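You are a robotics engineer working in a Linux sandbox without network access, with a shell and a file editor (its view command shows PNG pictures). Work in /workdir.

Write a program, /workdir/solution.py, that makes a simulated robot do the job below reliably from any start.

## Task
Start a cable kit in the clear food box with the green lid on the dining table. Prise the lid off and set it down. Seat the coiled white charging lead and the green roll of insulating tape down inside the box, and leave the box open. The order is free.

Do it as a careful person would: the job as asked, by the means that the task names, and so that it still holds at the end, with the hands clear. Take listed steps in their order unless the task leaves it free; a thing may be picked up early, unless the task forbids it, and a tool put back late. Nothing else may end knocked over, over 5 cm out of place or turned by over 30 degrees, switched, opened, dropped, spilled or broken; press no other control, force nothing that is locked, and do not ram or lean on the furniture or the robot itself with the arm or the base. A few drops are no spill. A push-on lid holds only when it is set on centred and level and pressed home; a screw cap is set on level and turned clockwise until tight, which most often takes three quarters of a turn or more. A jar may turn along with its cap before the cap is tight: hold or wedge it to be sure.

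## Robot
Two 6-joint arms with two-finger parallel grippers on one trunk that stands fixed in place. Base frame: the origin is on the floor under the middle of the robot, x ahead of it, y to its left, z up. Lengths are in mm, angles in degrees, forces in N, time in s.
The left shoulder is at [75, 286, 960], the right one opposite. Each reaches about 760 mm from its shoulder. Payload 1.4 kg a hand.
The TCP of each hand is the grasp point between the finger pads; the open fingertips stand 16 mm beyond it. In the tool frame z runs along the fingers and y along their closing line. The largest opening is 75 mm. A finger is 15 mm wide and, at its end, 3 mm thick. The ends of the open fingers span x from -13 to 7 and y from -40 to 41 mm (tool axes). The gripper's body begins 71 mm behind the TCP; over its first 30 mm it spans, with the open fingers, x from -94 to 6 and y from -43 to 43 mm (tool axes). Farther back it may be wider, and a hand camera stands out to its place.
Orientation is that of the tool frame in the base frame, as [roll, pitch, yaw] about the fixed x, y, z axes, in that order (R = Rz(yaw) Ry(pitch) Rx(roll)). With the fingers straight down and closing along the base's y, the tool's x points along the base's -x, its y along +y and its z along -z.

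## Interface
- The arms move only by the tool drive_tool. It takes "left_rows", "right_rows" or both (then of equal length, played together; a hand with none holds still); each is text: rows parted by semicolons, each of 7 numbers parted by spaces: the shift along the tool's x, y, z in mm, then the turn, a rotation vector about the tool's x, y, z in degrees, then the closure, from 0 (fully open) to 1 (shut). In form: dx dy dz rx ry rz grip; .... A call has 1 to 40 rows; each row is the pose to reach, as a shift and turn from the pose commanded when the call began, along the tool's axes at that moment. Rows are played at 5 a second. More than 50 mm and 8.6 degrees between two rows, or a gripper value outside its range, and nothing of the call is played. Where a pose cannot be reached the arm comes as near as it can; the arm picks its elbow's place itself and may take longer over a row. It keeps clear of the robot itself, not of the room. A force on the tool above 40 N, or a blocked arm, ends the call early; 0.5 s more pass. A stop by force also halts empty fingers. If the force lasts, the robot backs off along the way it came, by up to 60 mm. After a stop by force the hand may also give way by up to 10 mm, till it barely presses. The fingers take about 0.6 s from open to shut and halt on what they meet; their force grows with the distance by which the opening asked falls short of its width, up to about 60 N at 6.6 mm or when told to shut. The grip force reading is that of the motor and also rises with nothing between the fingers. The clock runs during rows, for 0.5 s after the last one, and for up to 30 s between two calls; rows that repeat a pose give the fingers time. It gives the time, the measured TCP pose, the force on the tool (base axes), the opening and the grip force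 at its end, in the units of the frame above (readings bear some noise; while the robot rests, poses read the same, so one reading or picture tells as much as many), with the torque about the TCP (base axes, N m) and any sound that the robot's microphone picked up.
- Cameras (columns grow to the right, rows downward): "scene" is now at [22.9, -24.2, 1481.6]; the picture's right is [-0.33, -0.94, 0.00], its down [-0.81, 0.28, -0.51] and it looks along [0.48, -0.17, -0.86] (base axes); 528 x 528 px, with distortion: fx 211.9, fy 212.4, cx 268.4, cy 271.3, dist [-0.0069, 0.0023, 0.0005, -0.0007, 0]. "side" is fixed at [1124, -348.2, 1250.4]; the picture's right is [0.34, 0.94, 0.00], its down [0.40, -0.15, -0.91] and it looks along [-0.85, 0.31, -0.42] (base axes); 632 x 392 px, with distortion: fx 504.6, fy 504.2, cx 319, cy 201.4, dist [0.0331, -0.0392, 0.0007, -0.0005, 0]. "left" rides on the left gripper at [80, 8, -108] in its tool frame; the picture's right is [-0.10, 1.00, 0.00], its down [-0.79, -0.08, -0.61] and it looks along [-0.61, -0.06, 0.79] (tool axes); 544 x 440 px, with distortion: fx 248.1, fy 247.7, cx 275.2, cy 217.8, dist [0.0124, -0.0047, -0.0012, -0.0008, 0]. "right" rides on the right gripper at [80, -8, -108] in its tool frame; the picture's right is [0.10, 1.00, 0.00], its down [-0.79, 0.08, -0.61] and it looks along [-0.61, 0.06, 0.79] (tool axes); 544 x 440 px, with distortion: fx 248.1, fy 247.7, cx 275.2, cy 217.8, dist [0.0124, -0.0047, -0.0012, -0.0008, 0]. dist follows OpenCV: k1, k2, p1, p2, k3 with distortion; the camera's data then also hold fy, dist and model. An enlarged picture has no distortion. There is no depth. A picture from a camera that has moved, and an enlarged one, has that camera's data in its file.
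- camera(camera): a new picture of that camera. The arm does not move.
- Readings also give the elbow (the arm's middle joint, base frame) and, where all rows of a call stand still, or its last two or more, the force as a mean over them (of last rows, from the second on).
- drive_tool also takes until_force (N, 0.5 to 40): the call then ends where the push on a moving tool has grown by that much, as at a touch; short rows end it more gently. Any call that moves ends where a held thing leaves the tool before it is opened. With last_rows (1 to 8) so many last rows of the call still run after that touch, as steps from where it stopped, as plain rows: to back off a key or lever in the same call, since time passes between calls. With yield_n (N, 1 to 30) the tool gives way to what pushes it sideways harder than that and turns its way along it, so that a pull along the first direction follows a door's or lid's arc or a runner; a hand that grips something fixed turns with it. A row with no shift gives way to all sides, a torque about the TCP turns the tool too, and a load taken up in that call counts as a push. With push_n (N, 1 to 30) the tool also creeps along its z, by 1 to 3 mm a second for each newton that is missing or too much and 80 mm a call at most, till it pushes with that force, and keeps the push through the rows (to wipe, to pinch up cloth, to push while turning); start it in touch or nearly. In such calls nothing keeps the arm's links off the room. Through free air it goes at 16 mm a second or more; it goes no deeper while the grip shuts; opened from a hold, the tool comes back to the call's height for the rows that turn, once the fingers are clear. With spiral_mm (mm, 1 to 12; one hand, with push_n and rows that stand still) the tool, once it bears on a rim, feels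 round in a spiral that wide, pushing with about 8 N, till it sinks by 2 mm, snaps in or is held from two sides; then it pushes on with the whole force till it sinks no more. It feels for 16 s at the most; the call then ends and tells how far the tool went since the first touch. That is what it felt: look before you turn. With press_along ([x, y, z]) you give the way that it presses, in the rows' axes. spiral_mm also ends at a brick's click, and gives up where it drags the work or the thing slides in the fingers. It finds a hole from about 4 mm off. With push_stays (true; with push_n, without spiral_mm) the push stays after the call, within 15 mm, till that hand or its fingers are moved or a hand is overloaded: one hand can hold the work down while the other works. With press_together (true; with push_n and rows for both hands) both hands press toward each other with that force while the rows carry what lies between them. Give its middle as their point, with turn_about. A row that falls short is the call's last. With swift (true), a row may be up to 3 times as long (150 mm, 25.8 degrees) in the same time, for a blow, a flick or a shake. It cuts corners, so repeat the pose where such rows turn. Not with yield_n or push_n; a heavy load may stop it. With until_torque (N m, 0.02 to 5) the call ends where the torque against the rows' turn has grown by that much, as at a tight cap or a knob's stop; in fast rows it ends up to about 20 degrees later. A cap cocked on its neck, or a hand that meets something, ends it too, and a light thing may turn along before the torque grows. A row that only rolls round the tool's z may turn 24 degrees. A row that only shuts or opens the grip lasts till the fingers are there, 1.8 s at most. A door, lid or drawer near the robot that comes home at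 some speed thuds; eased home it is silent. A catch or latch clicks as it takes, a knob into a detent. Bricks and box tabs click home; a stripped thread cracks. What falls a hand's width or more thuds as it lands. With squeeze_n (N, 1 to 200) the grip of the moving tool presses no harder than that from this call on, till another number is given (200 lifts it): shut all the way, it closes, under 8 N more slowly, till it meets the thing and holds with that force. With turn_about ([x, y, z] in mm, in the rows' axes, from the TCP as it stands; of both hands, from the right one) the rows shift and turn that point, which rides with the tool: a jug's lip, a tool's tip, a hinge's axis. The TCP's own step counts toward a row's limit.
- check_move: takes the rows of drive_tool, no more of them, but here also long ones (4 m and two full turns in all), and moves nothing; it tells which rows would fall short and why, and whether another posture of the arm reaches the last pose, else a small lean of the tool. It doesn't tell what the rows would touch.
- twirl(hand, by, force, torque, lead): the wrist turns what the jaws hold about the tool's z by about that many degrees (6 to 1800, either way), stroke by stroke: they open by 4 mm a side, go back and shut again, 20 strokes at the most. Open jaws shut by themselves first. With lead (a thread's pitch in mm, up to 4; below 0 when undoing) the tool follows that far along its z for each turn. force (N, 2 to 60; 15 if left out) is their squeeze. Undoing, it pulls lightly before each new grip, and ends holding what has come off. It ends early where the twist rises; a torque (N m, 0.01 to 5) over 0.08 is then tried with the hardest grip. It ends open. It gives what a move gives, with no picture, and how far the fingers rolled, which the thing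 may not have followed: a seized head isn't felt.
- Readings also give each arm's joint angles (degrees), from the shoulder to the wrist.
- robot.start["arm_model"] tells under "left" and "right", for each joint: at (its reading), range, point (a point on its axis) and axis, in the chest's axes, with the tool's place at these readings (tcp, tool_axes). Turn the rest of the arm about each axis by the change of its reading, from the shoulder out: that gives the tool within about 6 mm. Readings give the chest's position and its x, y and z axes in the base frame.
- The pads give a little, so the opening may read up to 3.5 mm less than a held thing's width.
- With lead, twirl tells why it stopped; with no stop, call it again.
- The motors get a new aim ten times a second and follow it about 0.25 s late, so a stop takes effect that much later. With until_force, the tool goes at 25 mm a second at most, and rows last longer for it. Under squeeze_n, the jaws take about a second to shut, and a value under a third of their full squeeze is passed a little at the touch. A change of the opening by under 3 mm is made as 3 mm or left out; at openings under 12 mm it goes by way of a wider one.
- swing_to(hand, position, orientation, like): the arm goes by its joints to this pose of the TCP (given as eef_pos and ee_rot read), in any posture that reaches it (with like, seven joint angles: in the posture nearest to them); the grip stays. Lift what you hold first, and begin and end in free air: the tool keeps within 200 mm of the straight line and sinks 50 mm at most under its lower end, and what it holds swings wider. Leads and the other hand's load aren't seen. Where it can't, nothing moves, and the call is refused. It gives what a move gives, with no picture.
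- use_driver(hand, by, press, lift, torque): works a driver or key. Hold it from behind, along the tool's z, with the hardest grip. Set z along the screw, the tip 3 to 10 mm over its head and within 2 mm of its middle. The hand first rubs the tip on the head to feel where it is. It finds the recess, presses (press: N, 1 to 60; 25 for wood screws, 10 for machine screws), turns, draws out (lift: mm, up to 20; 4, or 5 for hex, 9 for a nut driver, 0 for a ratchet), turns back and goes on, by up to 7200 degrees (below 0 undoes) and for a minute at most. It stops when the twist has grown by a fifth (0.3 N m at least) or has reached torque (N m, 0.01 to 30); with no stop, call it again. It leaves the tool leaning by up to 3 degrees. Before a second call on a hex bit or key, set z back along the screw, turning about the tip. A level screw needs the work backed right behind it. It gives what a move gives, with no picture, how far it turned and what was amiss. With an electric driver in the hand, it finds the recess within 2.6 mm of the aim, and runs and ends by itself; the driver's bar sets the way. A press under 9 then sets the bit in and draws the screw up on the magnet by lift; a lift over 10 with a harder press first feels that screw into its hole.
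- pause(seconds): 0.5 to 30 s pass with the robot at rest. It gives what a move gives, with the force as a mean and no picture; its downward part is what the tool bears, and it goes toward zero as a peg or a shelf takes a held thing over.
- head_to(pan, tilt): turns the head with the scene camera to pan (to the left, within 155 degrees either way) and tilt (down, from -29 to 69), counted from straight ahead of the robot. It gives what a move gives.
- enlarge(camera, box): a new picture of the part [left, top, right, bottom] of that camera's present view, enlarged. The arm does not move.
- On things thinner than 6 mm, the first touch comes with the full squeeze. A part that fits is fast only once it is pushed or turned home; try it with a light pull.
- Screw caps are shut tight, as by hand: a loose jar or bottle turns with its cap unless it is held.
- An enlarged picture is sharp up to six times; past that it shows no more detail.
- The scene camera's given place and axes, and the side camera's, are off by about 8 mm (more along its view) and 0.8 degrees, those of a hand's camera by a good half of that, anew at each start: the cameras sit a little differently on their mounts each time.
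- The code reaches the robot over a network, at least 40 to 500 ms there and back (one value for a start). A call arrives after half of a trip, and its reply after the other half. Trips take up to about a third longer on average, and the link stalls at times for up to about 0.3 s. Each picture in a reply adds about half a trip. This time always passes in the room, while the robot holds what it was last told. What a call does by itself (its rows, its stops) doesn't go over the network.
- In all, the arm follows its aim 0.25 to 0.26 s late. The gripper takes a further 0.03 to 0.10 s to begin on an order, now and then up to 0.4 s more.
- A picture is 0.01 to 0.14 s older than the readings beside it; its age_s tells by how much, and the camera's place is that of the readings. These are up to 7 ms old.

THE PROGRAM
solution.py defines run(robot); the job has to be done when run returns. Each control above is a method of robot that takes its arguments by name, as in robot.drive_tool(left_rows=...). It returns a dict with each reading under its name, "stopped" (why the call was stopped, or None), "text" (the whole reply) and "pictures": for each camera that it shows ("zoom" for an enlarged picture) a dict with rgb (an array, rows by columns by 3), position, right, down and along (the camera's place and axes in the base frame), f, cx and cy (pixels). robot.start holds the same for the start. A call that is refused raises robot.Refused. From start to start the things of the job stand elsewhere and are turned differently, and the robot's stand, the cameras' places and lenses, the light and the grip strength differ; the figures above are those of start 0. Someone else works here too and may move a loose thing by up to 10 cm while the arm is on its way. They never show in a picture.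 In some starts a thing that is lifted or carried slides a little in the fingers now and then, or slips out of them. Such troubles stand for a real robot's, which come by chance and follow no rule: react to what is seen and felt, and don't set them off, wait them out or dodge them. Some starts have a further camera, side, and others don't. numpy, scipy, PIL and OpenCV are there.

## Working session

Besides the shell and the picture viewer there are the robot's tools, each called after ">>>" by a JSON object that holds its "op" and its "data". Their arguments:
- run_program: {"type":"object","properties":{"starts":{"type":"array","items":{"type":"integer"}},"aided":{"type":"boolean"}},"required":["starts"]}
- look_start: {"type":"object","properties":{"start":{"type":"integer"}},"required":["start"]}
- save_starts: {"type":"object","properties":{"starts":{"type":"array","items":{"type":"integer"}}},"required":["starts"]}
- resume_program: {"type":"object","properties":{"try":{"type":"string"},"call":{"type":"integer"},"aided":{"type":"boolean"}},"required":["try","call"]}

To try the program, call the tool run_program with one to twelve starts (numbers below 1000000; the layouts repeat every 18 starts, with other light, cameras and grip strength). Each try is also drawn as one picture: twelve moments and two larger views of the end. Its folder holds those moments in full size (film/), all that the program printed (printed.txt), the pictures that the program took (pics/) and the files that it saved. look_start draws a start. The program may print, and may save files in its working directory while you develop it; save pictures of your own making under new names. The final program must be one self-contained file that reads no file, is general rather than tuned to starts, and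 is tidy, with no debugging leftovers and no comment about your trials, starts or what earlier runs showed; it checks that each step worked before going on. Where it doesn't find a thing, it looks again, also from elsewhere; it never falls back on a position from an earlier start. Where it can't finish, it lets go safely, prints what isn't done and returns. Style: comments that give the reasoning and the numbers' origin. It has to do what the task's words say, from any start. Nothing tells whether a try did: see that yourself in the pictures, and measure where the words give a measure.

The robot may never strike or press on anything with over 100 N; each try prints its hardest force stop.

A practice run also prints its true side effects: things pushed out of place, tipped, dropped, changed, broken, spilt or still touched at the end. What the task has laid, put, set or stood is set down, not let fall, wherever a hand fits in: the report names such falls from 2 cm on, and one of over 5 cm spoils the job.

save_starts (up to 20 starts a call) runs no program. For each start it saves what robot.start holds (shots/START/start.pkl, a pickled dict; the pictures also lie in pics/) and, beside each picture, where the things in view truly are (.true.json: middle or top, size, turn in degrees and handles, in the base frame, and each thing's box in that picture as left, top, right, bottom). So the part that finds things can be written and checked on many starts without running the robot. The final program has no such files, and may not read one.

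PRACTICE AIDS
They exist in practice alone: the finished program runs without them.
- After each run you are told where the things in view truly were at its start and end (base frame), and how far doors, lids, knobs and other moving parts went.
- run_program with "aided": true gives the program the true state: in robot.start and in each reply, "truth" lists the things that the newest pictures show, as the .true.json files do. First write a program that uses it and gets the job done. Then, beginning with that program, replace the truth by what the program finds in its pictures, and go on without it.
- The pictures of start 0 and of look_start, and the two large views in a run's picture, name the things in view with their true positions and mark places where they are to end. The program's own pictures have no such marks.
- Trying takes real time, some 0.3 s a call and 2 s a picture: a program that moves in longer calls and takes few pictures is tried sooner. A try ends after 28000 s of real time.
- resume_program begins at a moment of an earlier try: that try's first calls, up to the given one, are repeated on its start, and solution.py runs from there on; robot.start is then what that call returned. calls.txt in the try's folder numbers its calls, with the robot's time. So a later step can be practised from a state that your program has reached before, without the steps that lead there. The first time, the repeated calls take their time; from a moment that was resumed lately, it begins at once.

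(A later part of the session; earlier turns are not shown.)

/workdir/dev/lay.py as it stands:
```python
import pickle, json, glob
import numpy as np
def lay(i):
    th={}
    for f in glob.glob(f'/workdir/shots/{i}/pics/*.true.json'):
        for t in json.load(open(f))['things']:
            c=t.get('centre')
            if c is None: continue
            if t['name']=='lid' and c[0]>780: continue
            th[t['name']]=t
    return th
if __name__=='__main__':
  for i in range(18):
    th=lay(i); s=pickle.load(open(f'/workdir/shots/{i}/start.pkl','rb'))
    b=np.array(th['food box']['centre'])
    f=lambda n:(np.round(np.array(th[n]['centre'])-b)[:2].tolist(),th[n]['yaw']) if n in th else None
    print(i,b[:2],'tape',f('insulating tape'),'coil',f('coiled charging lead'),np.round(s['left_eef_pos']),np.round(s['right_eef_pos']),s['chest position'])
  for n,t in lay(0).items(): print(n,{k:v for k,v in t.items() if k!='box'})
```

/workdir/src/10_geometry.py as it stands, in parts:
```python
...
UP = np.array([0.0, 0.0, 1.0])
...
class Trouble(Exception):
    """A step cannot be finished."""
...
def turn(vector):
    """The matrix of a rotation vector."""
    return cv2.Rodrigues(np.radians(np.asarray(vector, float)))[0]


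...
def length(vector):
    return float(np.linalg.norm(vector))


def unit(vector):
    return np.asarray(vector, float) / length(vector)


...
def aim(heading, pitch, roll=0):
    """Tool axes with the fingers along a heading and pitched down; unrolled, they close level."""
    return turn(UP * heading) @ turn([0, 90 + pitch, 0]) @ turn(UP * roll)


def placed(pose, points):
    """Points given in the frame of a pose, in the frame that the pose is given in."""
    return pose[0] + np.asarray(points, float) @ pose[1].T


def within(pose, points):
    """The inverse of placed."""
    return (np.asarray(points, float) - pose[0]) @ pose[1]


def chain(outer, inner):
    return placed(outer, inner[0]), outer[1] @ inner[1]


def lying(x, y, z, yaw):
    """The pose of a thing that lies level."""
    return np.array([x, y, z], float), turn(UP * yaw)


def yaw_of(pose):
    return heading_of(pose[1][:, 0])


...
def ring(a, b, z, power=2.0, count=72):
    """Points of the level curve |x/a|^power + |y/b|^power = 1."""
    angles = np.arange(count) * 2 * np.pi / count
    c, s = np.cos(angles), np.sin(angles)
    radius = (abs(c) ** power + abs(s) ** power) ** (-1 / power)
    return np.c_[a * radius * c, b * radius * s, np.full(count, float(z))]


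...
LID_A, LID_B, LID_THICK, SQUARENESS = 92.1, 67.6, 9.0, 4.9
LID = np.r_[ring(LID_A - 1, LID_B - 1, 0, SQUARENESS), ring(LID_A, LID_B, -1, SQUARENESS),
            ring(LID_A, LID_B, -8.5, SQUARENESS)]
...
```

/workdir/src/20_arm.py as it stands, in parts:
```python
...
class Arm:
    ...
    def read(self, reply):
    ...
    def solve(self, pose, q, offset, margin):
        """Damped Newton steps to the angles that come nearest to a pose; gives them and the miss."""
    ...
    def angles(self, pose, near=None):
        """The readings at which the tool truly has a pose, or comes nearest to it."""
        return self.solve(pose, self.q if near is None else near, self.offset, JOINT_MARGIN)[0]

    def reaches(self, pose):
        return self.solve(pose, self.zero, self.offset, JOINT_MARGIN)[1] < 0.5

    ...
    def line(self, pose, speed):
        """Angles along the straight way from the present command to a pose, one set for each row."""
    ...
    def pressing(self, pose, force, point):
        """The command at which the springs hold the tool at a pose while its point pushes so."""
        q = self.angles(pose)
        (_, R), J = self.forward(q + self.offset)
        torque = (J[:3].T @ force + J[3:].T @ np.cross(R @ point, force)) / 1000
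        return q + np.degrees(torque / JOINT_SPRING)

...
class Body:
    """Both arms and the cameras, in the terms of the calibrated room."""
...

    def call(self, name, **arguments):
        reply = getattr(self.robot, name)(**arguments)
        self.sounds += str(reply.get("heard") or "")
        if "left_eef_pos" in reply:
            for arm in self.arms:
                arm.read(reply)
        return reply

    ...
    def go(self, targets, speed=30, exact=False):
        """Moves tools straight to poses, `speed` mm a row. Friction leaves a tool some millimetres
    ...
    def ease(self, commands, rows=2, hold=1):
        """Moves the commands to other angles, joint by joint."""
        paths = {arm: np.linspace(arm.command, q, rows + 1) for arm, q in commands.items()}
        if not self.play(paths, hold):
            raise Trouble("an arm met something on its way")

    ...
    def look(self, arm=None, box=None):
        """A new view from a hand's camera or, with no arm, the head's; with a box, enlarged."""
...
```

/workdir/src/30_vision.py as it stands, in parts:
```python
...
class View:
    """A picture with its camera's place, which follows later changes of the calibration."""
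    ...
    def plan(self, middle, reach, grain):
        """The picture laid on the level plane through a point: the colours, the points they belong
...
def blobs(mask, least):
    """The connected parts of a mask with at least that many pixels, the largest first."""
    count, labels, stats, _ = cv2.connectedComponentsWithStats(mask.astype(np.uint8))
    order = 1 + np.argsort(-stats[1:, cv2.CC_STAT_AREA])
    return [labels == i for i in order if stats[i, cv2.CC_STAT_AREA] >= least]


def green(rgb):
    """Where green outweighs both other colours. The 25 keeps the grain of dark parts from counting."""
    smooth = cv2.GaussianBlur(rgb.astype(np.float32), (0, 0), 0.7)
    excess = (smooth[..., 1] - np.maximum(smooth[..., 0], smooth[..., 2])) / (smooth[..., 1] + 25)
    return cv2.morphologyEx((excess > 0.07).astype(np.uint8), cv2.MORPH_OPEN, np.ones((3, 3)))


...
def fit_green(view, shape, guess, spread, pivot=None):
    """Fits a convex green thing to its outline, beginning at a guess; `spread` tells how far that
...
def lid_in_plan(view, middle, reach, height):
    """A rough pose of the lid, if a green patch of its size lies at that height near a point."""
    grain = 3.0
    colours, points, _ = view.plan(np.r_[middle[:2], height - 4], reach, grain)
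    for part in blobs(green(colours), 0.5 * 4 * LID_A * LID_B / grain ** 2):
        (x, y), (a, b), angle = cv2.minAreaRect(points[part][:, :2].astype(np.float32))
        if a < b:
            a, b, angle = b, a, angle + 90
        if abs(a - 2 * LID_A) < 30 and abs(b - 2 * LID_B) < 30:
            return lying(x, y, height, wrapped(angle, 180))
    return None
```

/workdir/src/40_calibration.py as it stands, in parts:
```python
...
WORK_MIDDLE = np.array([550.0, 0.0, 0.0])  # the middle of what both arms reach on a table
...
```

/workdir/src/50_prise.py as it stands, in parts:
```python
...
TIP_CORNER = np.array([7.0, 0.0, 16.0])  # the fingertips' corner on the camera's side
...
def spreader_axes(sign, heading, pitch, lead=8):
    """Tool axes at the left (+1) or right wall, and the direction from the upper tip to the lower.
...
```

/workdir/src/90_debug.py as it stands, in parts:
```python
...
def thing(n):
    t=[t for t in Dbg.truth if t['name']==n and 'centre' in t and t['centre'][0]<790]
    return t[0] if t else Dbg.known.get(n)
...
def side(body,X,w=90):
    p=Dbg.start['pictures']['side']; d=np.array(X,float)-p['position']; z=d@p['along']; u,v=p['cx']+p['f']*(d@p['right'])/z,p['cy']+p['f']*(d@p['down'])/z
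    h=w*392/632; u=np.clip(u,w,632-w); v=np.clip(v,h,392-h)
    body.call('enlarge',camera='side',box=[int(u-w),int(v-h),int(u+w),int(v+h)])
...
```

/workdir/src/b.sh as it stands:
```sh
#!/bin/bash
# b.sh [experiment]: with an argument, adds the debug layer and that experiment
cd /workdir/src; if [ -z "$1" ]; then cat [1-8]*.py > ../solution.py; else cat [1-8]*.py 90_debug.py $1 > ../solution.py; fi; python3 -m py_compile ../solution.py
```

```bash
cd /workdir/src; sed -e '1s/.*/GRID=[(66,36,7,16),(58,32,8,16),(54,28,8,16),(51,24,8,16)]/' x2.py > x4.py; ./b.sh x4.py; python3 ../dev/lay.py
```

```text
0 [530. -50.] tape ([0.0, 157.0], -125.0) coil ([-6.0, -269.0], -144.0) [ 264.   66. 1021.] [ 296. -161. 1024.] [-0.0, -0.1, 960.1]
1 [530.   0.] tape ([33.0, 191.0], -39.0) coil ([59.0, -289.0], 52.0) [ 253.  101. 1021.] [ 303. -142. 1021.] [-0.0, 0.1, 960.0]
2 [480. -50.] tape ([88.0, 214.0], 135.0) coil ([114.0, -241.0], 135.0) [ 265.   66. 1022.] [ 303. -141. 1020.] [-0.1, 0.1, 960.1]
3 [530. -50.] tape ([49.0, 126.0], 140.0) coil ([-59.0, -231.0], -86.0) [ 266.   65. 1021.] [ 295. -156. 1020.] [-0.1, -0.0, 960.0]
4 [530.  50.] tape ([-30.0, 202.0], -52.0) coil ([117.0, -281.0], -40.0) [ 287.  173. 1020.] [ 259.  -88. 1021.] [0.0, -0.3, 960.1]
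5 [530.  50.] tape ([-25.0, 149.0], 36.0) coil ([-18.0, -132.0], 33.0) [ 301.  141. 1021.] [ 258.  -87. 1021.] [-0.1, 0.1, 960.0]
6 [530.  50.] tape ([-48.0, 137.0], -99.0) coil ([4.0, -151.0], 180.0) [ 287.  172. 1021.] [ 260.  -81. 1021.] [-0.2, -0.1, 960.0]
7 [480.  50.] tape ([21.0, 241.0], 7.0) coil ([60.0, -181.0], 87.0) [ 273.  192. 1020.] [ 263.  -70. 1020.] [-0.0, 0.1, 959.9]
8 [480. -50.] tape ([12.0, 189.0], -121.0) coil ([111.0, -157.0], -133.0) [ 258.   90. 1021.] [ 284. -176. 1021.] [-0.1, 0.1, 960.0]
9 [480.  50.] tape ([-62.0, 296.0], -42.0) coil ([134.0, -207.0], -96.0) [ 298.  151. 1021.] [ 262.  -75. 1021.] [-0.1, -0.1, 959.9]
10 [530.   0.] tape ([-76.0, 127.0], -132.0) coil ([-51.0, -248.0], -130.0) [ 257.   93. 1021.] [ 254. -102. 1020.] [-0.0, 0.1, 959.9]
11 [480.   0.] tape ([-95.0, 220.0], 174.0) coil ([-31.0, -195.0], 92.0) [ 247.  111. 1022.] [ 255.  -98. 1020.] [0.2, -0.1, 959.8]
12 [530. -50.] tape ([92.0, 156.0], 129.0) coil ([-85.0, -182.0], -52.0) [ 254.  102. 1020.] [ 288. -168. 1020.] [-0.1, 0.2, 959.8]
13 [530. -50.] tape ([35.0, 221.0], -175.0) coil ([76.0, -129.0], -2.0) [ 251.  111. 1020.] [ 299. -148. 1020.] [-0.0, 0.1, 960.0]
14 [480.  50.] tape ([-88.0, 150.0], 81.0) coil ([65.0, -156.0], 52.0) [ 282.  180. 1020.] [ 264.  -67. 1021.] [-0.2, 0.0, 960.1]
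15 [580. -50.] tape ([51.0, 142.0], 151.0) coil ([90.0, -206.0], -110.0) [ 260.   78. 1021.] [ 249. -109. 1021.] [0.0, 0.1, 960.1]
16 [580. -50.] tape ([89.0, 172.0], 103.0) coil ([11.0, -311.0], 162.0) [ 267.   61. 1021.] [ 276. -188. 1020.] [0.1, 0.0, 959.9]
17 [530.   0.] tape ([-7.0, 185.0], -114.0) coil ([169.0, -151.0], 129.0) [ 303.  138. 1021.] [ 253.  -99. 1020.] [-0.0, -0.0, 960.1]
food box {'name': 'food box', 'centre': [530.0, -50.0, 795.0], 'size': [176.0, 130.0, 69.0], 'yaw': 0.0, 'tilt': 0, 'foot_top_z': [760.0, 829.0]}
coiled charging lead {'name': 'coiled charging lead', 'centre': [524.0, -319.0, 771.0], 'size': [68.0, 65.0, 22.0], 'yaw': -144.0, 'tilt': 0, 'foot_top_z': [760.0, 782.0]}
insulating tape {'name': 'insulating tape', 'centre': [530.0, 107.0, 769.0], 'size': [62.0, 62.0, 19.0], 'yaw': -125.0, 'tilt': 0, 'foot_top_z': [760.0, 779.0]}
lid {'name': 'lid', 'centre': [530.0, -50.0, 828.0], 'size': [187.0, 138.0, 10.0], 'yaw': 0.0, 'tilt': 0, 'foot_top_z': [823.0, 833.0]}
```

>>> {"op": "resume_program", "data": {"try": "015_start3", "call": 35, "aided": true}}

```text
start 3: the program ran to its end; ended at 137 s after 98 calls; force stops 0; side effects: none; picture: runs/023_start3/film.png
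truly, at the start (base frame, mm): food box middle [530.0, -50.0, 795.0], turned 0.0 degrees; coiled charging lead middle [471.0, -281.0, 771.0], turned -86.0 degrees; insulating tape middle [579.0, 76.0, 769.0], turned 140.0 degrees; lid middle [530.0, -50.0, 828.0], turned 0.0 degrees
truly, at the end (base frame, mm): food box middle [536.0, -47.0, 795.0], turned -1.0 degrees; coiled charging lead middle [471.0, -281.0, 771.0], turned -86.0 degrees; food box top [536.0, -47.0, 764.0], turned -1.0 degrees; insulating tape middle [579.0, 76.0, 769.0], turned 140.0 degrees; lid middle [536.0, -47.0, 828.0], turned -1.0 degrees; salt mill middle [853.0, -144.0, 810.0], turned -90.0 degrees; salt mill top middle [853.0, -144.0, 881.0], turned to 0.0 degrees (shut 0.0, open 360.0); mill tray middle [898.0, -138.0, 767.0], turned -82.0 degrees; mayonnaise bottle middle [902.0, 53.0, 847.0], turned -40.0 degrees; chilli sauce bottle middle [902.0, -32.0, 829.0], turned -30.0 degrees; lid middle [902.0, 53.0, 921.0], turned -40.0 degrees; lid middle [902.0, -32.0, 886.0], turned -30.0 degrees; condiment caddy middle [928.0, 55.0, 867.0], turned -87.0 degrees; wallet flap middle [922.0, -255.0, 780.0], turned to -0.0 degrees (shut 0.0, open 175.0); wallet middle [922.0, -255.0, 766.0], turned -86.0 degrees; pepper mill middle [942.0, -132.0, 810.0], turned -90.0 degrees
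truly, parts that move: salt mill top turns from 0 (shut) to 360 (open) degrees: 0 at the start, 0 to 0 on the way, 0 at the end; wallet flap turns from 0 (shut) to 175 (open) degrees: -0 at the start, -0 to -0 on the way, -0 at the end; pepper mill top turns from 0 (shut) to 360 (open) degrees: 0 at the start, 0 to 0 on the way, 0 at the end
box [530, -50, 795] y0 t0 | lid [530, -50, 828] y0 t0 | coil [471, -281, 771] y-86 t0 | tape [579, 76, 769] y140 t0
66 36 lead 7 N 16: cam up [ 5.6 63.8 -9. ] low [ -9.5  62.6 -14.8] lead cam 4.4 yaw 0.0 | 15 64.1,-9/-16 z827 b795 t0,0  | 20 64.7,-8/-18 z829 b796 t1,1  | 26 65.6,-7/-19 z831 b797 t2,2  | 32 66.9,-6/-20 z836 b800 t4,5  | 38 68.2,7/-10 z846 b799 t4,4 
58 32 lead 8 N 16: cam up [  5.7  64.  -10.4] low [ -6.9  62.4 -18.2] lead cam 6.2 yaw 0.0 | 15 64.7,-8/-19 z826 b795 t0,0  | 20 65.1,-8/-22 z826 b795 t1,1  | 26 65.8,-7/-24 z827 b796 t1,1  | 32 67.2,-6/-26 z830 b797 t3,3  | 38 70.4,15/-11 z847 b798 t3,3 
54 28 lead 8 N 16: cam up [ 2.8 64.5 -9.2] low [ -9.4  62.4 -19.1] lead cam 7.8 yaw -1.0 | 15 65.0,-7/-20 z824 b795 t0,0  | 20 66.0,-7/-23 z824 b795 t0,0  | 26 66.8,-6/-26 z824 b795 t1,1  | 32 69.0,8/-17 z835 b795 t1,1  | 38 70.2,15/-15 z840 b795 t1,1 
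51 24 lead 8 N 16: cam up [  5.   64.3 -11.4] low [ -6.   62.1 -22.7] lead cam 8.0 yaw 0.0 | 15 64.8,-9/-24 z821 b795 t0,0  | 20 65.6,-7/-25 z822 b795 t0,0  | 26 66.8,-7/-29 z823 b796 t1,1  | 32 69.8,9/-19 z836 b796 t1,1  | 38 70.8,15/-18 z840 b796 t1,1
```

```bash
cd /workdir; cat dev/lay.py dev/sheet.py; cat > dev/off.py <<'E'
import glob,pickle,sys,json
for f in sorted(glob.glob('/workdir/src/[1-8]*.py')): exec(compile(open(f).read(),f,'exec'))
np.set_printoptions(precision=1,suppress=True,linewidth=170)
def start(n): return pickle.load(open(f'/workdir/shots/{n}/start.pkl','rb'))
def body_of(n):
    class R: pass
    R.start=start(n); return Body(R)
E
cat > dev/r1.py <<'E'
exec(open('/workdir/dev/off.py').read())
b=body_of(0); print(b.left.low,b.left.high)
def margin(arm,pose):
    q,miss=arm.solve(pose,arm.zero,np.zeros(6),-30)
    m=np.minimum(q-arm.low,arm.high-q); return f"{m.min():3.0f}j{m.argmin()+1}" if miss<.5 else ' --- '
for bx in (480,530,580):
  for by in (-50,0,50):
    lid=lying(bx,by,833,0); o=[]
    axes,down=spreader_axes(1,48,15,8.5)
    for x in (-40,0,40):
        o.append(margin(b.left,chain(lid,(np.array([x,62.5,-11])-axes@(TIP_CORNER-[0,8,0]),axes))))
    o.append('| pinch')
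    for h,x,y in ((90,0,62),(80,-30,62),(70,-50,60),(45,-79,50)):
      for roll in (90,-90):
        R=aim(-h,5,roll); o.append(margin(b.left,chain(lid,(np.array([x,y,-5])-R@[0,0,16],R))))
      o.append('|')
    print(bx,by,*o)
print(aim(-90,5,90),axes)
E
python3 dev/r1.py
```

```text
import pickle, json, glob
import numpy as np
def lay(i):
    th={}
    for f in glob.glob(f'/workdir/shots/{i}/pics/*.true.json'):
        for t in json.load(open(f))['things']:
            c=t.get('centre')
            if c is None: continue
            if t['name']=='lid' and c[0]>780: continue
            th[t['name']]=t
    return th
if __name__=='__main__':
  for i in range(18):
    th=lay(i); s=pickle.load(open(f'/workdir/shots/{i}/start.pkl','rb'))
    b=np.array(th['food box']['centre'])
    f=lambda n:(np.round(np.array(th[n]['centre'])-b)[:2].tolist(),th[n]['yaw']) if n in th else None
    print(i,b[:2],'tape',f('insulating tape'),'coil',f('coiled charging lead'),np.round(s['left_eef_pos']),np.round(s['right_eef_pos']),s['chest position'])
  for n,t in lay(0).items(): print(n,{k:v for k,v in t.items() if k!='box'})
import sys,cv2,numpy as np,glob,os
# sheet.py out cols width files...
out=sys.argv[1];cols=int(sys.argv[2]);w=int(sys.argv[3]);ims=[]
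for f in sys.argv[4:]:
    im=cv2.imread(f); im=cv2.resize(im,(w,int(im.shape[0]*w/im.shape[1])),interpolation=cv2.INTER_AREA)
    cv2.putText(im,os.path.basename(f)[:-4],(3,16),0,.5,(255,0,255),1); ims.append(im)
rows=[]
for i in range(0,len(ims),cols):
    r=ims[i:i+cols];h=max(x.shape[0] for x in r)
    r=[np.pad(x,((0,h-x.shape[0]),(0,0),(0,0))) for x in r]+[np.zeros((h,w,3),np.uint8)]*(cols-len(r))
    rows.append(np.hstack(r))
cv2.imwrite('/workdir/pics/'+out+'.png',np.vstack(rows))
[-148.  -88.    2.  -88.    2. -118.] [173. 118. 175.  88. 178. 118.]
480 -50   2j4   7j6   8j6 | pinch  11j6  12j5 |  -0j4  18j4 | -13j4   4j4 | -21j4 -19j4 |
480 0   0j4   9j4  11j6 | pinch  -2j6   7j5 |   1j4  16j5 | -16j4   4j4 |  ---  -24j4 |
480 50   1j4  10j4  14j6 | pinch  ---    3j5 |   7j6   9j5 | -15j4   7j4 |  ---  -27j4 |
530 -50   8j6   8j6   9j6 | pinch   9j6  11j5 |  10j4  21j5 |  -2j4  14j4 | -13j4  -8j4 |
530 0  10j6  11j6  11j6 | pinch  -5j6   6j5 |  12j4  15j5 |  -4j4  14j4 | -20j4 -12j4 |
530 50  13j4  14j6  14j6 | pinch  ---    3j5 |   7j6   9j5 |  -3j4  18j4 | -26j4 -14j4 |
580 -50   8j6   9j6   9j6 | pinch   7j6  10j5 |  18j6  20j5 |   8j4  24j4 |  -4j4   2j4 |
580 0  11j6  11j6  12j6 | pinch  -8j6   6j5 |  14j6  15j5 |   7j4  25j4 | -10j4  -1j4 |
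580 50  14j6  14j6  14j6 | pinch  ---   ---  |   6j6   9j5 |   8j4  19j5 | -14j4  -3j4 |
[[ 1.   0.   0. ]
 [ 0.  -0.1 -1. ]
 [-0.   1.  -0.1]] [[-0.6 -0.5  0.6]
 [-0.7 -0.1 -0.7]
 [ 0.5 -0.9 -0.3]]
```

```bash
cd /workdir; cat > dev/r2.py <<'E'
exec(open('/workdir/dev/off.py').read())
ims=[]
for n in range(18):
    b=body_of(n); v=View(b,b.robot.start['pictures']['scene'],None)
    c,p,s=v.plan(np.array([600,0,760.]),700,5); im=np.ascontiguousarray(c.transpose(1,0,2)[::-1,::-1,::-1])[20:-20]
    for y in range(-600,601,200): cv2.line(im,(140-y//5,0),(140-y//5,5),(255,0,255))
    cv2.putText(im,str(n),(3,20),0,.6,(255,0,255),2); ims.append(im)
cv2.imwrite('pics/plans.png',np.vstack([np.hstack(ims[i:i+6]) for i in (0,6,12)]))
E
python3 dev/r2.py
```

```text
(no output)
```

View /workdir/pics/plans.png

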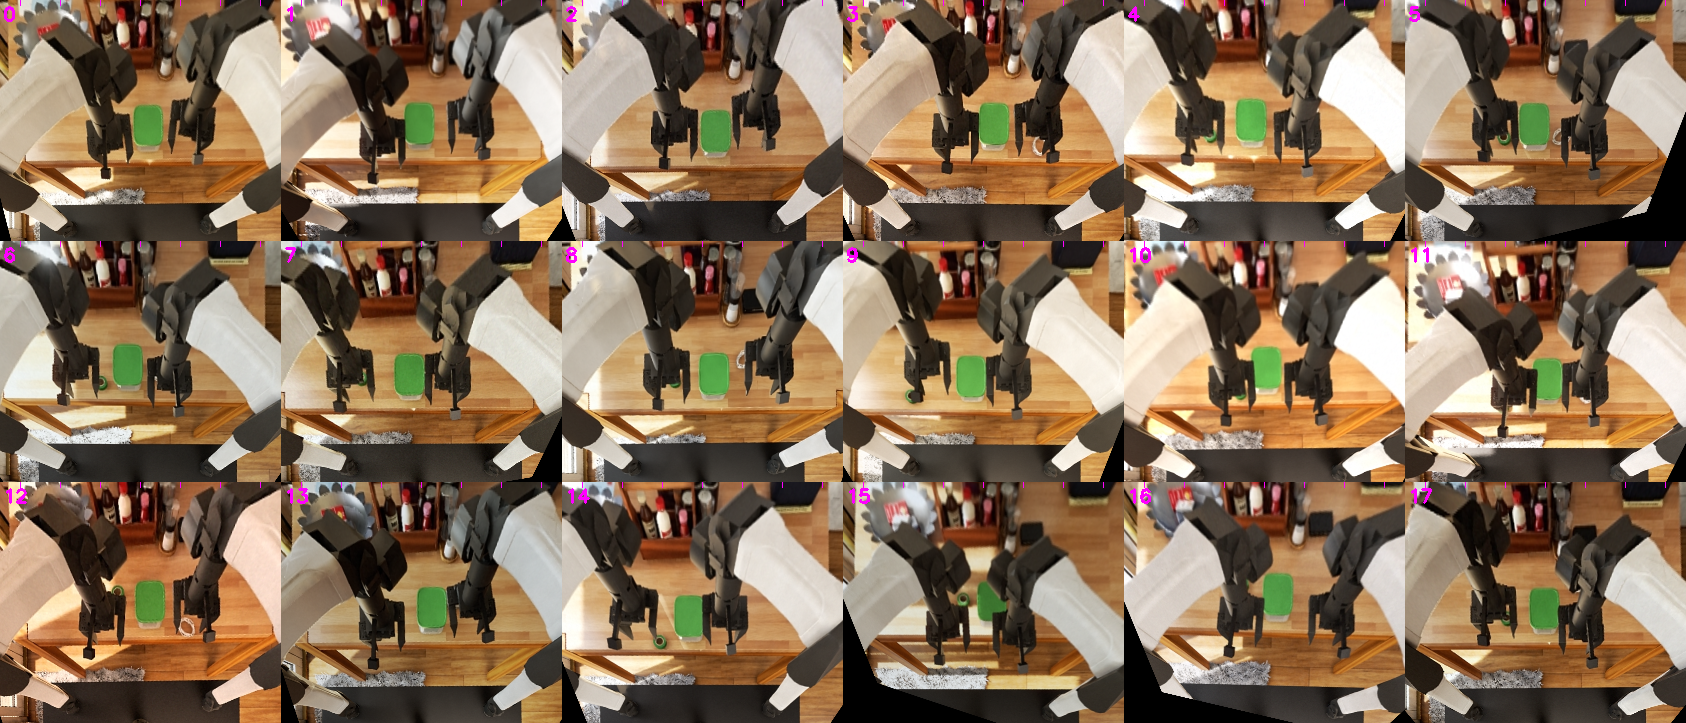

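```bash
cd /workdir; ls runs/015_start3/pics | grep scene | head -20; cat > dev/vw.py <<'E'
exec(open('/workdir/dev/off.py').read())
class V(View):
    def __init__(s,d):
        s.__dict__.update(d=d,rgb=cv2.imdecode(d['rgb'],1),matrix=d['matrix'],distortion=d['dist'],focal=d['matrix'][0,0],arm=d['side'],n=d['n'],truth=d['truth'],tag=d['tag'],table=d['table'],box=d['box'])
    @property
    def pose(s): return s.d['pose']
def views(run): return [V(d) for d in pickle.load(open(glob.glob(f'/workdir/runs/{run}*/views.pkl')[0],'rb'))]
def show(name,ims,cols,w=None):
    if w: ims=[cv2.resize(i,(w,int(i.shape[0]*w/i.shape[1])),interpolation=cv2.INTER_AREA) for i in ims]
    H=max(i.shape[0] for i in ims); W=max(i.shape[1] for i in ims)
    ims=[np.pad(i if i.ndim==3 else np.dstack([i]*3),((0,H-i.shape[0]),(0,W-i.shape[1]),(0,0))) for i in ims]; ims+=[ims[0]*0]*(-len(ims)%cols)
    cv2.imwrite(f'/workdir/pics/{name}.png',np.vstack([np.hstack(ims[i:i+cols]) for i in range(0,len(ims),cols)])[...,::-1])
def label(im,t):
    im=np.ascontiguousarray(im); cv2.putText(im,str(t),(3,16),0,.55,(255,0,255),2); return im
E
cat > dev/r3.py <<'E'
exec(open('/workdir/dev/vw.py').read())
vs=[v for v in views('015') if v.arm is None and v.box is None]
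print([(v.n,v.tag) for v in vs])
ims=[]
for v in (vs[0],vs[-1]):
    c,p,s=v.plan(np.array([550,0,829.]),520,2); print(lid_in_plan(v,WORK_MIDDLE,520,833),v.truth['lid'])
    ims+=[label(c.transpose(1,0,2)[::-1,::-1],v.n)]
ims.append(green(c).T[::-1,::-1]*255)
show('t',ims,3)
E
python3 dev/r3.py
```

```text
000_scene.json
000_scene.png
010_scene.json
010_scene.png
063_scene.json
063_scene.png
098_scene.json
098_scene.png
133_scene.json
133_scene.png
166_scene.json
166_scene.png
[(9, 'find_lid'), (53, 'find_lid'), (82, 'find_lid'), (112, 'find_lid'), (142, 'find_lid')]
(array([529.5, -47.5, 833. ]), array([[1., 0., 0.],
       [0., 1., 0.],
       [0., 0., 1.]])) {'name': 'lid', 'centre': [530.0, -50.0, 828.0], 'size': [187.0, 138.0, 10.0], 'yaw': 0.0, 'tilt': 0, 'foot_top_z': [823.0, 833.0]}
None {'name': 'lid', 'centre': [535.0, -32.0, 828.0], 'size': [187.0, 138.0, 10.0], 'yaw': 2.0, 'tilt': 0, 'foot_top_z': [823.0, 833.0]}
```

View /workdir/pics/t.png

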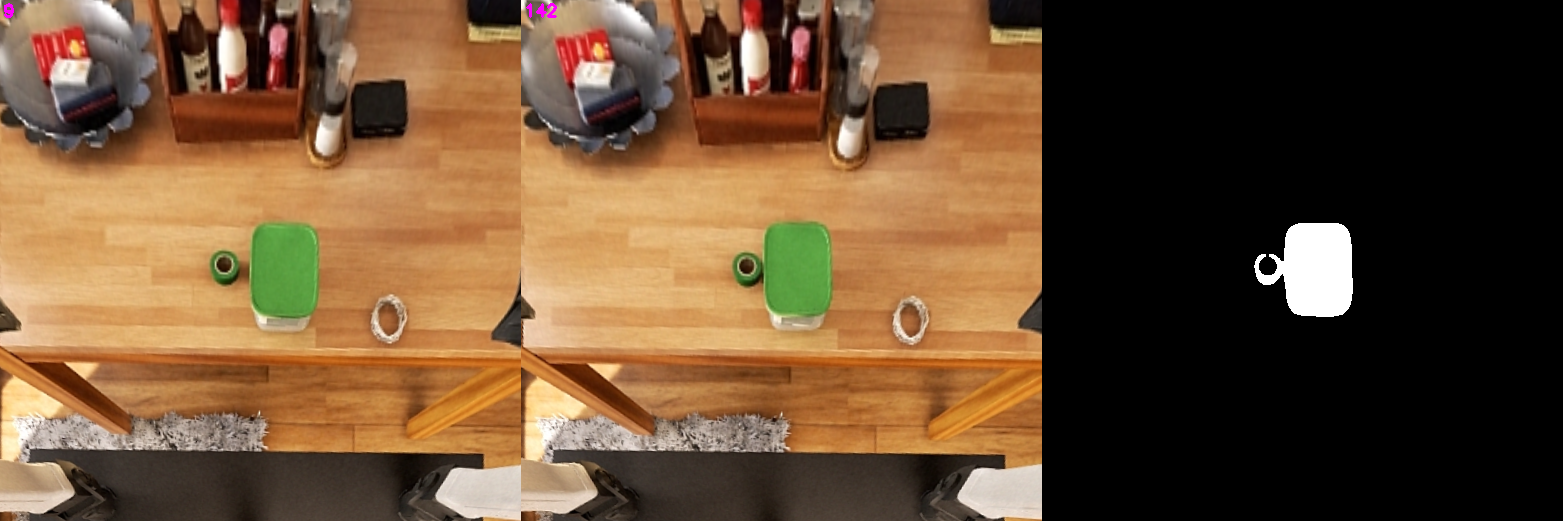

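```bash
cd /workdir/src; python3 - <<'E'
s=open('30_vision.py').read()
s=s.replace('''    for part in blobs(green(colours), 0.5 * 4 * LID_A * LID_B / grain ** 2):
''','''    # A disc wider than the tape's wall fits into the lid alone, which parts the two where they meet.
    broad = cv2.morphologyEx(green(colours), cv2.MORPH_OPEN, disc(22 / grain))
    for part in blobs(broad, 0.5 * 4 * LID_A * LID_B / grain ** 2):
''')
s=s.replace('''def green(rgb):''','''def disc(radius):
    return cv2.getStructuringElement(cv2.MORPH_ELLIPSE, (2 * round(radius) + 1,) * 2)


def green(rgb):''')
open('30_vision.py','w').write(s)
E
cat > 45_room.py <<'E'
# ---------------------------------------------------------------- room for the hands

class Kind:
    """The outer form of a thing: an upright prism over the curve |x/a|^power + |y/b|^power = 1.
    The thing's frame is at the middle of its top."""

    def __init__(self, name, a, b, height, power=2.0):
        self.name, self.a, self.b, self.height, self.power = name, a, b, height, power

    def outside(self, local):
        """About how far points in the thing's frame lie outside its outline, seen from above."""
        x, y = abs(local[..., 0]) + 1e-6, abs(local[..., 1]) + 1e-6
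        size = ((x / self.a) ** self.power + (y / self.b) ** self.power) ** (1 / self.power)
        slope = np.hypot((x / self.a / size) ** (self.power - 1) / self.a,
                         (y / self.b / size) ** (self.power - 1) / self.b)
        return (size - 1) / slope

    def room(self, pose, points):
        """How near points come to the thing."""
        local = within(pose, points)
        return float(np.maximum(self.outside(local), local[..., 2]).min())


LID_KIND = Kind("lid", LID_A, LID_B, LID_THICK, SQUARENESS)
BOX = Kind("box", 88.0, 65.0, 69.0, SQUARENESS)
TAPE = Kind("tape", 31.0, 31.0, 19.0)
COIL = Kind("lead", 52.0, 37.0, 22.0)


def finger_points(gap):
    """Points on the fingers in tool axes. From a tip of 14 by 3 mm, a finger grows wider toward -x
    and thicker; the sizes are from pictures of the hands."""
    points = []
    for z in np.arange(16, -63, -6.0):
        edge = np.interp(-z, [-16, 15, 40, 48], [-7, -34, -62, -90])
        thick = np.interp(-z, [-16, 64], [3, 22])
        points += [(x, y * side, z) for x in np.linspace(edge, 7, 6)
                   for y in (gap / 2, gap / 2 + thick) for side in (1, -1)]
    return np.array(points)


def palm_points(arm):
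    """Points on the rest of a hand in tool axes: the fingers' rail, the wrist and the camera."""
    rail = list(itertools.product(np.linspace(-94, 6, 8), np.linspace(-43, 43, 7), (-71, -86, -101)))
    wrist = [ring(33, 33, z, count=12) + [-44, 0, 0] for z in (-115, -140, -170, -200)]
    camera = np.array(list(itertools.product((-14, 0, 14), repeat=3))) + [80, 8 * arm.sign, -118]
    return np.concatenate([rail, *wrist, camera])


def hand_points(arm, gap):
    return np.r_[finger_points(gap), palm_points(arm)]


def room_for(points, things):
    """How near points come to any of the things, which are given as {kind: pose}."""
    return min([kind.room(pose, points) for kind, pose in things.items()], default=np.inf)


E
cat > 50_prise.py <<'E'
# ---------------------------------------------------------------- prising the lid

# The box is too light to stay down when its lid is lifted, and too wide for a hand. So one hand,
# the spreader, sets its lower fingertip on the wall and its upper one under the lid's skirt, and
# opens. The other hand backs the box from the far side, which gives the lower tip its friction.
SKIRT = 5.0  # how far the lid stands out over the wall
SPREAD_GAP = 10.0  # the opening at which the spreader comes in
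TIP_CORNER = np.array([7.0, 0.0, 16.0])  # the fingertips' corner on the camera's side
BACKING_POINT = np.array([-20.0, 0.0, 1.0])  # on the fingers' slanted edges
BACKING_PITCH = 42.0  # sets these edges upright


def facing(lid):
    """The lid's frame, turned by quarters till its x points ahead, and its half width along y."""
    quarters = round(yaw_of(lid) / 90)
    return (lid[0], lid[1] @ turn(UP * -90 * quarters)), LID_A if quarters % 2 else LID_B


def spreader_axes(sign, heading=48, pitch=15, lead=8.5):
    """Tool axes at the left (+1) or right wall. The lower tip is nearer to the wall by `lead`
    degrees, so that it alone bears on it. A steeper hand slips out from under the skirt; a flatter
    one has no room over the table; one that points more along the wall slides on it."""
    z = aim(-heading * sign, pitch)[:, 2]
    inward = np.array([0, -sign, 0.0])
    across = inward - z * (z @ inward)
    along_wall = unit(np.cross(z, across))
    along_wall *= -np.sign(along_wall[2])
    lean = np.arcsin(np.sin(np.radians(lead)) / length(across))
    down = along_wall * np.cos(lean) + unit(across) * np.sin(lean)
    return np.c_[np.cross(down * sign, z), down * sign, z]


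def spreader_pose(arm, lid, along, out=0, up=0):
    """The pose that has the upper fingertip at the wall, 2 mm under the skirt."""
    frame, half = facing(lid)
    axes = spreader_axes(arm.sign)
    tip = np.array([along, arm.sign * (half - SKIRT + out), up - LID_THICK - 2])
    return chain(frame, (tip - axes @ (TIP_CORNER - [0, arm.sign * (SPREAD_GAP / 2 + 3), 0]), axes))


def backer_pose(arm, lid, along, out=0, up=0):
    """The pose that has both open fingers on the straight part of the lid's edge."""
    frame, half = facing(lid)
    axes = aim(-90 * arm.sign, BACKING_PITCH)
    edge = np.array([np.clip(along - 5, -20, 20), arm.sign * (half + out), up - 3])
    return chain(frame, (edge - axes @ BACKING_POINT, axes))


def lid_from_hand(body, arm, lid):
    """The lid's pose as one hand sees it nearby, which takes out what calibration leaves over.
    A lid that rests on the box is level, so a tilt in the fit is the hand's and is left out."""
    fit = fit_green(body.look(arm), LID, lid, [4] * 3 + [1.5] * 3, arm.pose[0])
    if fit is None or length(fit[0][0] - lid[0]) > 20:
        raise Trouble("the lid is not where it was seen")
    return fit[0]


def spreading_places(body, lid, things):
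    """The hands and places along the wall that have room for spreading, the best first."""
    places = []
    for arm, along in itertools.product(body.arms, (5, -10, 20, -25, 35, -40)):
        poses = [spreader_pose(arm, lid, along, out) for out in (0, 12, 25)]
        room = room_for(np.concatenate([placed(pose, hand_points(arm, 26)) for pose in poses]), things)
        if room > 10 and arm.reaches(poses[0]) and body.other(arm).reaches(backer_pose(body.other(arm), lid, along)):
            places.append((abs(along - 5) / 2 - min(room, 25), arm, along))
    return [place[1:] for place in sorted(places, key=lambda place: place[0])]


def prise(body, lid, spreader, along, force):
    """One go at the lid, with the box clamped by that force. True if the seal was heard to pop."""
    backer = body.other(spreader)
    seen = {spreader: lid, backer: lid}

    def stand(out, up=0):
        return {spreader: spreader_pose(spreader, seen[spreader], along, out, up),
                backer: backer_pose(backer, seen[backer], along, out, up)}

    spreader.gap_command, backer.gap_command = SPREAD_GAP, 66
    body.go(stand(50, 70), 40)
    for out, up in ((25, 25), (12, 0)):
        seen = {arm: lid_from_hand(body, arm, seen[arm]) for arm in seen}
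        body.go(stand(out, up), 15, exact=True)
    seen = {arm: lid_from_hand(body, arm, seen[arm]) for arm in seen}
    body.go(stand(2), 5, exact=True)
    touch, trim = stand(-1), {spreader: 0, backer: 0}
    inward = facing(lid)[0][1][:, 1] * -spreader.sign
    lower_tip = TIP_CORNER + [0, spreader.sign * (SPREAD_GAP / 2 + 3), 0]

    def clamp(push, lift=0):
        # The spreader pushes square to the wall, which leans by 5 degrees. The backer bears higher
        # up, and leans down a little to keep the box from tipping.
        return {spreader: spreader.pressing(touch[spreader], inward * push + UP * (push / 10 + lift), lower_tip)
                + trim[spreader],
                backer: backer.pressing(touch[backer], -inward * push - UP * push / 5, BACKING_POINT)
                + trim[backer]}

    try:
        for part in (1 / 3, 2 / 3, 1, 1):
            body.ease(clamp(force * part), rows=3)
            for arm, (p, R) in touch.items():  # all but the give along the push is made up for
                trim[arm] = trim[arm] + arm.angles((p + inward * ((arm.pose[0] - p) @ inward), R)) - arm.q
        body.ease(clamp(force))
        for lift, gap in enumerate((15, 20, 26, 32), 1):
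            if "pop" not in body.sounds:
                spreader.gap_command = gap
                body.ease(clamp(force, lift), rows=1, hold=2)
    finally:
        spreader.gap_command = SPREAD_GAP
        body.ease({arm: arm.angles(pose) for arm, pose in stand(0, 2).items()}, rows=8)
        body.go(stand(20, 4), 6)
        body.go(stand(45, 50), 20)
    return "pop" in body.sounds


E
python3 - <<'E'
s=open('/workdir/src/20_arm.py').read()
s=s.replace('''    def call(self, name''','''    def other(self, arm):
        return self.right if arm is self.left else self.left

    def call(self, name''')
open('/workdir/src/20_arm.py','w').write(s)
E
cat > ../dev/r4.py <<'E'
exec(open('/workdir/dev/off.py').read())
sys.path.insert(0,'/workdir/dev'); from lay import lay
for n in range(18):
    b=body_of(n); t=lay(n); P=lambda k,h:lying(*t[k]['centre'][:2],760+h,t[k]['yaw'])
    things={TAPE:P('insulating tape',19),Kind('c',52,52,22):P('coiled charging lead',22)}
    print(n,[(a.side[0],x) for a,x in spreading_places(b,P('lid',73),things)])
p=placed(spreader_pose(b.left,lying(0,0,73,0),5),hand_points(b.left,15)); print(p[:,2].min(), p[p[:,2]<25].min(0),p[p[:,2]<25].max(0))
E
python3 ../dev/r4.py
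```

```text
0 [('r', -40)]
1 [('r', 5), ('r', -10), ('r', 20), ('r', -25), ('l', -25), ('l', -10), ('l', -40), ('r', -40), ('r', 35)]
2 [('l', 5), ('r', 5), ('l', -10), ('r', -10), ('r', 20), ('l', 20), ('l', -25), ('r', -25), ('r', 35), ('l', 35)]
3 [('l', 5), ('l', -10), ('l', -25), ('l', -40)]
4 [('r', 5), ('r', -10), ('r', 20), ('r', -25), ('r', 35), ('r', -40)]
5 []
6 []
7 [('r', -10), ('l', -10), ('l', -25), ('r', -25)]
8 [('r', 5), ('r', -10), ('r', 20), ('r', -25), ('r', 35)]
9 [('l', 5), ('r', 5), ('l', -10), ('r', -10), ('r', 20), ('l', 20), ('l', -25), ('l', 35), ('r', -25), ('r', 35)]
10 [('l', 35)]
11 [('l', 20), ('l', 35)]
12 [('l', 5), ('l', -10), ('l', 20), ('l', -25), ('l', 35), ('l', -40)]
13 [('r', 5), ('r', -10), ('r', -25), ('l', -10), ('l', -25), ('r', 20), ('l', -40), ('r', -40)]
14 [('r', -25), ('r', -10), ('l', 35)]
15 [('l', 5), ('r', 5), ('r', -10), ('l', -10), ('l', -25), ('r', -25), ('l', -40), ('r', -40)]
16 [('l', 5), ('r', 5), ('l', -10), ('r', -10), ('l', 20), ('l', -25), ('r', -25), ('l', -40), ('r', -40)]
17 [('r', 5), ('r', -10), ('r', 20), ('r', -25), ('r', 35), ('r', -40)]
-5.102236778665954 [-63.1 124.8  -5.1] [ 10.  209.9  24.9]
```

```bash
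cd /workdir; cat > dev/r5.py <<'E'
exec(open('/workdir/dev/off.py').read())
b=body_of(0); a=b.left
def low(h,p,l):
    R=spreader_axes(1,h,p,l); P=(hand_points(a,10)-(TIP_CORNER-[0,8,0]))@R.T; return -73-P[:,2].min(), -R[2,1], -R[1,2]
for h,p,l,m in ((48,15,9,-10),(55,20,9,-7),(44,15,9,-13),(40,22,9,-21),(58,32,8,-25),(66,36,7,-28)): print(h,p,l,m,'%.1f'%low(h,p,l)[0])
for h in (42,44,46,48):
  for p in (10,15,17,19,21):
    print(h,p,*['%.1f'%low(h,p,l)[0] for l in (9,7.5,6)],'vert %.2f norm %.2f'%low(h,p,8)[1:])
E
python3 dev/r5.py; grep -h "lead" runs/020*/printed.txt runs/021*/printed.txt | cut -c1-260
```

```text
48 15 9 -10 -5.1
55 20 9 -7 -4.9
44 15 9 -13 -8.2
40 22 9 -21 -19.2
58 32 8 -25 -25.0
66 36 7 -28 -30.2
42 10 -5.7 -8.4 -11.2 vert 0.93 norm 0.66
42 15 -9.7 -12.1 -14.6 vert 0.88 norm 0.65
42 17 -11.7 -14.0 -16.3 vert 0.87 norm 0.64
42 19 -13.9 -16.1 -18.3 vert 0.84 norm 0.63
42 21 -16.4 -18.4 -20.5 vert 0.82 norm 0.62
44 10 -4.4 -7.1 -9.9 vert 0.92 norm 0.68
44 15 -8.2 -10.6 -13.1 vert 0.88 norm 0.67
44 17 -10.2 -12.5 -14.8 vert 0.86 norm 0.66
44 19 -12.4 -14.5 -16.8 vert 0.83 norm 0.66
44 21 -14.9 -16.9 -19.0 vert 0.81 norm 0.65
46 10 -3.0 -5.8 -8.6 vert 0.92 norm 0.71
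46 15 -6.7 -9.1 -11.6 vert 0.87 norm 0.69
46 17 -8.6 -10.9 -13.3 vert 0.85 norm 0.69
46 19 -10.9 -13.0 -15.2 vert 0.82 norm 0.68
46 21 -13.3 -15.3 -17.4 vert 0.80 norm 0.67
48 10 -1.5 -4.3 -7.2 vert 0.91 norm 0.73
48 15 -5.1 -7.5 -10.0 vert 0.86 norm 0.72
48 17 -7.0 -9.3 -11.7 vert 0.83 norm 0.71
48 19 -9.3 -11.4 -13.6 vert 0.81 norm 0.70
48 21 -11.8 -13.7 -15.7 vert 0.78 norm 0.69
32 29 lead 8 N 14: cam up [ -6.   61.9 -18.5] low [-16.2  60.  -30.9] lead cam 6.5 yaw 3.0 | 15 62.3,-16/-33 t0,0  | 20 62.8,-13/-33 t0,0  | 26 63.4,-10/-35 t0,0  | 32 63.6,-8/-37 t0,0 
32 29 lead 6 N 14: cam up [ -2.2  62.1 -14.7] low [-11.6  60.7 -27.1] lead cam 5.0 yaw 5.0 | 15 62.2,-13/-29 t0,0  | 20 62.4,-10/-31 t0,0  | 26 62.7,-9/-34 t1,1  | 32 62.9,-6/-37 t1,1 
40 22 lead 8 N 14: cam up [ -5.1  62.4 -19. ] low [-14.3  60.8 -31.8] lead cam 6.0 yaw 9.0 | 15 62.8,-17/-34 t0,0  | 20 63.1,-15/-36 t0,0  | 26 63.8,-12/-37 t0,0  | 32 64.0,-7/-37 t0,0 
40 22 lead 6 N 14: cam up [ -7.2  61.9 -18.8] low [-16.2  61.  -32.2] lead cam 3.1 yaw 11.0 | 15 62.1,-17/-34 t2,2  | 20 62.0,-14/-36 t2,2  | 26 61.7,-11/-38 t2,2  | 32 61.7,-8/-40 t2,2 
40 22 lead 4 N 14: cam up [ -6.1  61.6 -18.4] low [-14.6  60.9 -31.8] lead cam 2.4 yaw 13.0 | 15 61.6,-16/-34 t0,0  | 20 61.7,-13/-35 t0,0  | 26 61.7,-10/-37 t0,0  | 32 61.6,-8/-39 t1,1 
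48 15 lead 8 N 14: cam up [ -7.6  62.4 -11.8] low [-15.   61.5 -25.2] lead cam 3.4 yaw 17.0 | 15 60.5,-7/-26 t3,2 pop
48 15 lead 6 N 14: cam up [-11.5  59.7 -10.8] low [-18.7  59.2 -24.9] lead cam 1.8 yaw 26.0 | 15 59.6,-7/-25 t0,0  | 20 59.4,-2/-25 t0,1  | 26 59.5,2/-26 t1,2  | 32 58.9,9/-26 t0,5 
48 15 lead 4 N 14: cam up [ -9.1  59.4 -11.9] low [-16.1  59.6 -26.6] lead cam -0.7 yaw 28.0 | 15 57.8,-10/-29 t6,8  | 20 57.0,-6/-30 t6,8  | 26 55.5,-1/-30 t6,7  | 32 54.1,6/-29 t6,8 
40 22 lead 9 N 16: cam up [  6.5  64.2 -11.9] low [ -2.8  61.4 -24.9] lead cam 9.8 yaw 0.0 | 15 64.7,-9/-26 z822 b795 t0,0  | 20 65.6,-8/-28 z823 b795 t0,0  | 26 66.3,-7/-33 z823 b796 t1,1  | 32 68.9,10/-22 z836 b795 t0,0  | 38 72.0,24/-14 z848 b796 t1,1 
40 22 lead 7 N 16: cam up [  7.4  63.5 -12.5] low [ -1.1  61.5 -25.1] lead cam 7.3 yaw 0.0 | 15 63.9,-10/-28 z822 b795 t0,0  | 20 64.2,-9/-31 z822 b795 t0,0  | 26 65.0,-8/-34 z823 b796 t1,1  | 32 66.7,-8/-38 z824 b797 t3,3  | 38 69.6,20/-18 z845 b795 t1,1 
48 15 lead 9 N 16: cam up [  3.7  64.2 -10.5] low [ -4.5  61.7 -23.9] lead cam 9.0 yaw 0.0 | 15 63.7,-9/-26 z822 b795 t0,1 pop
```

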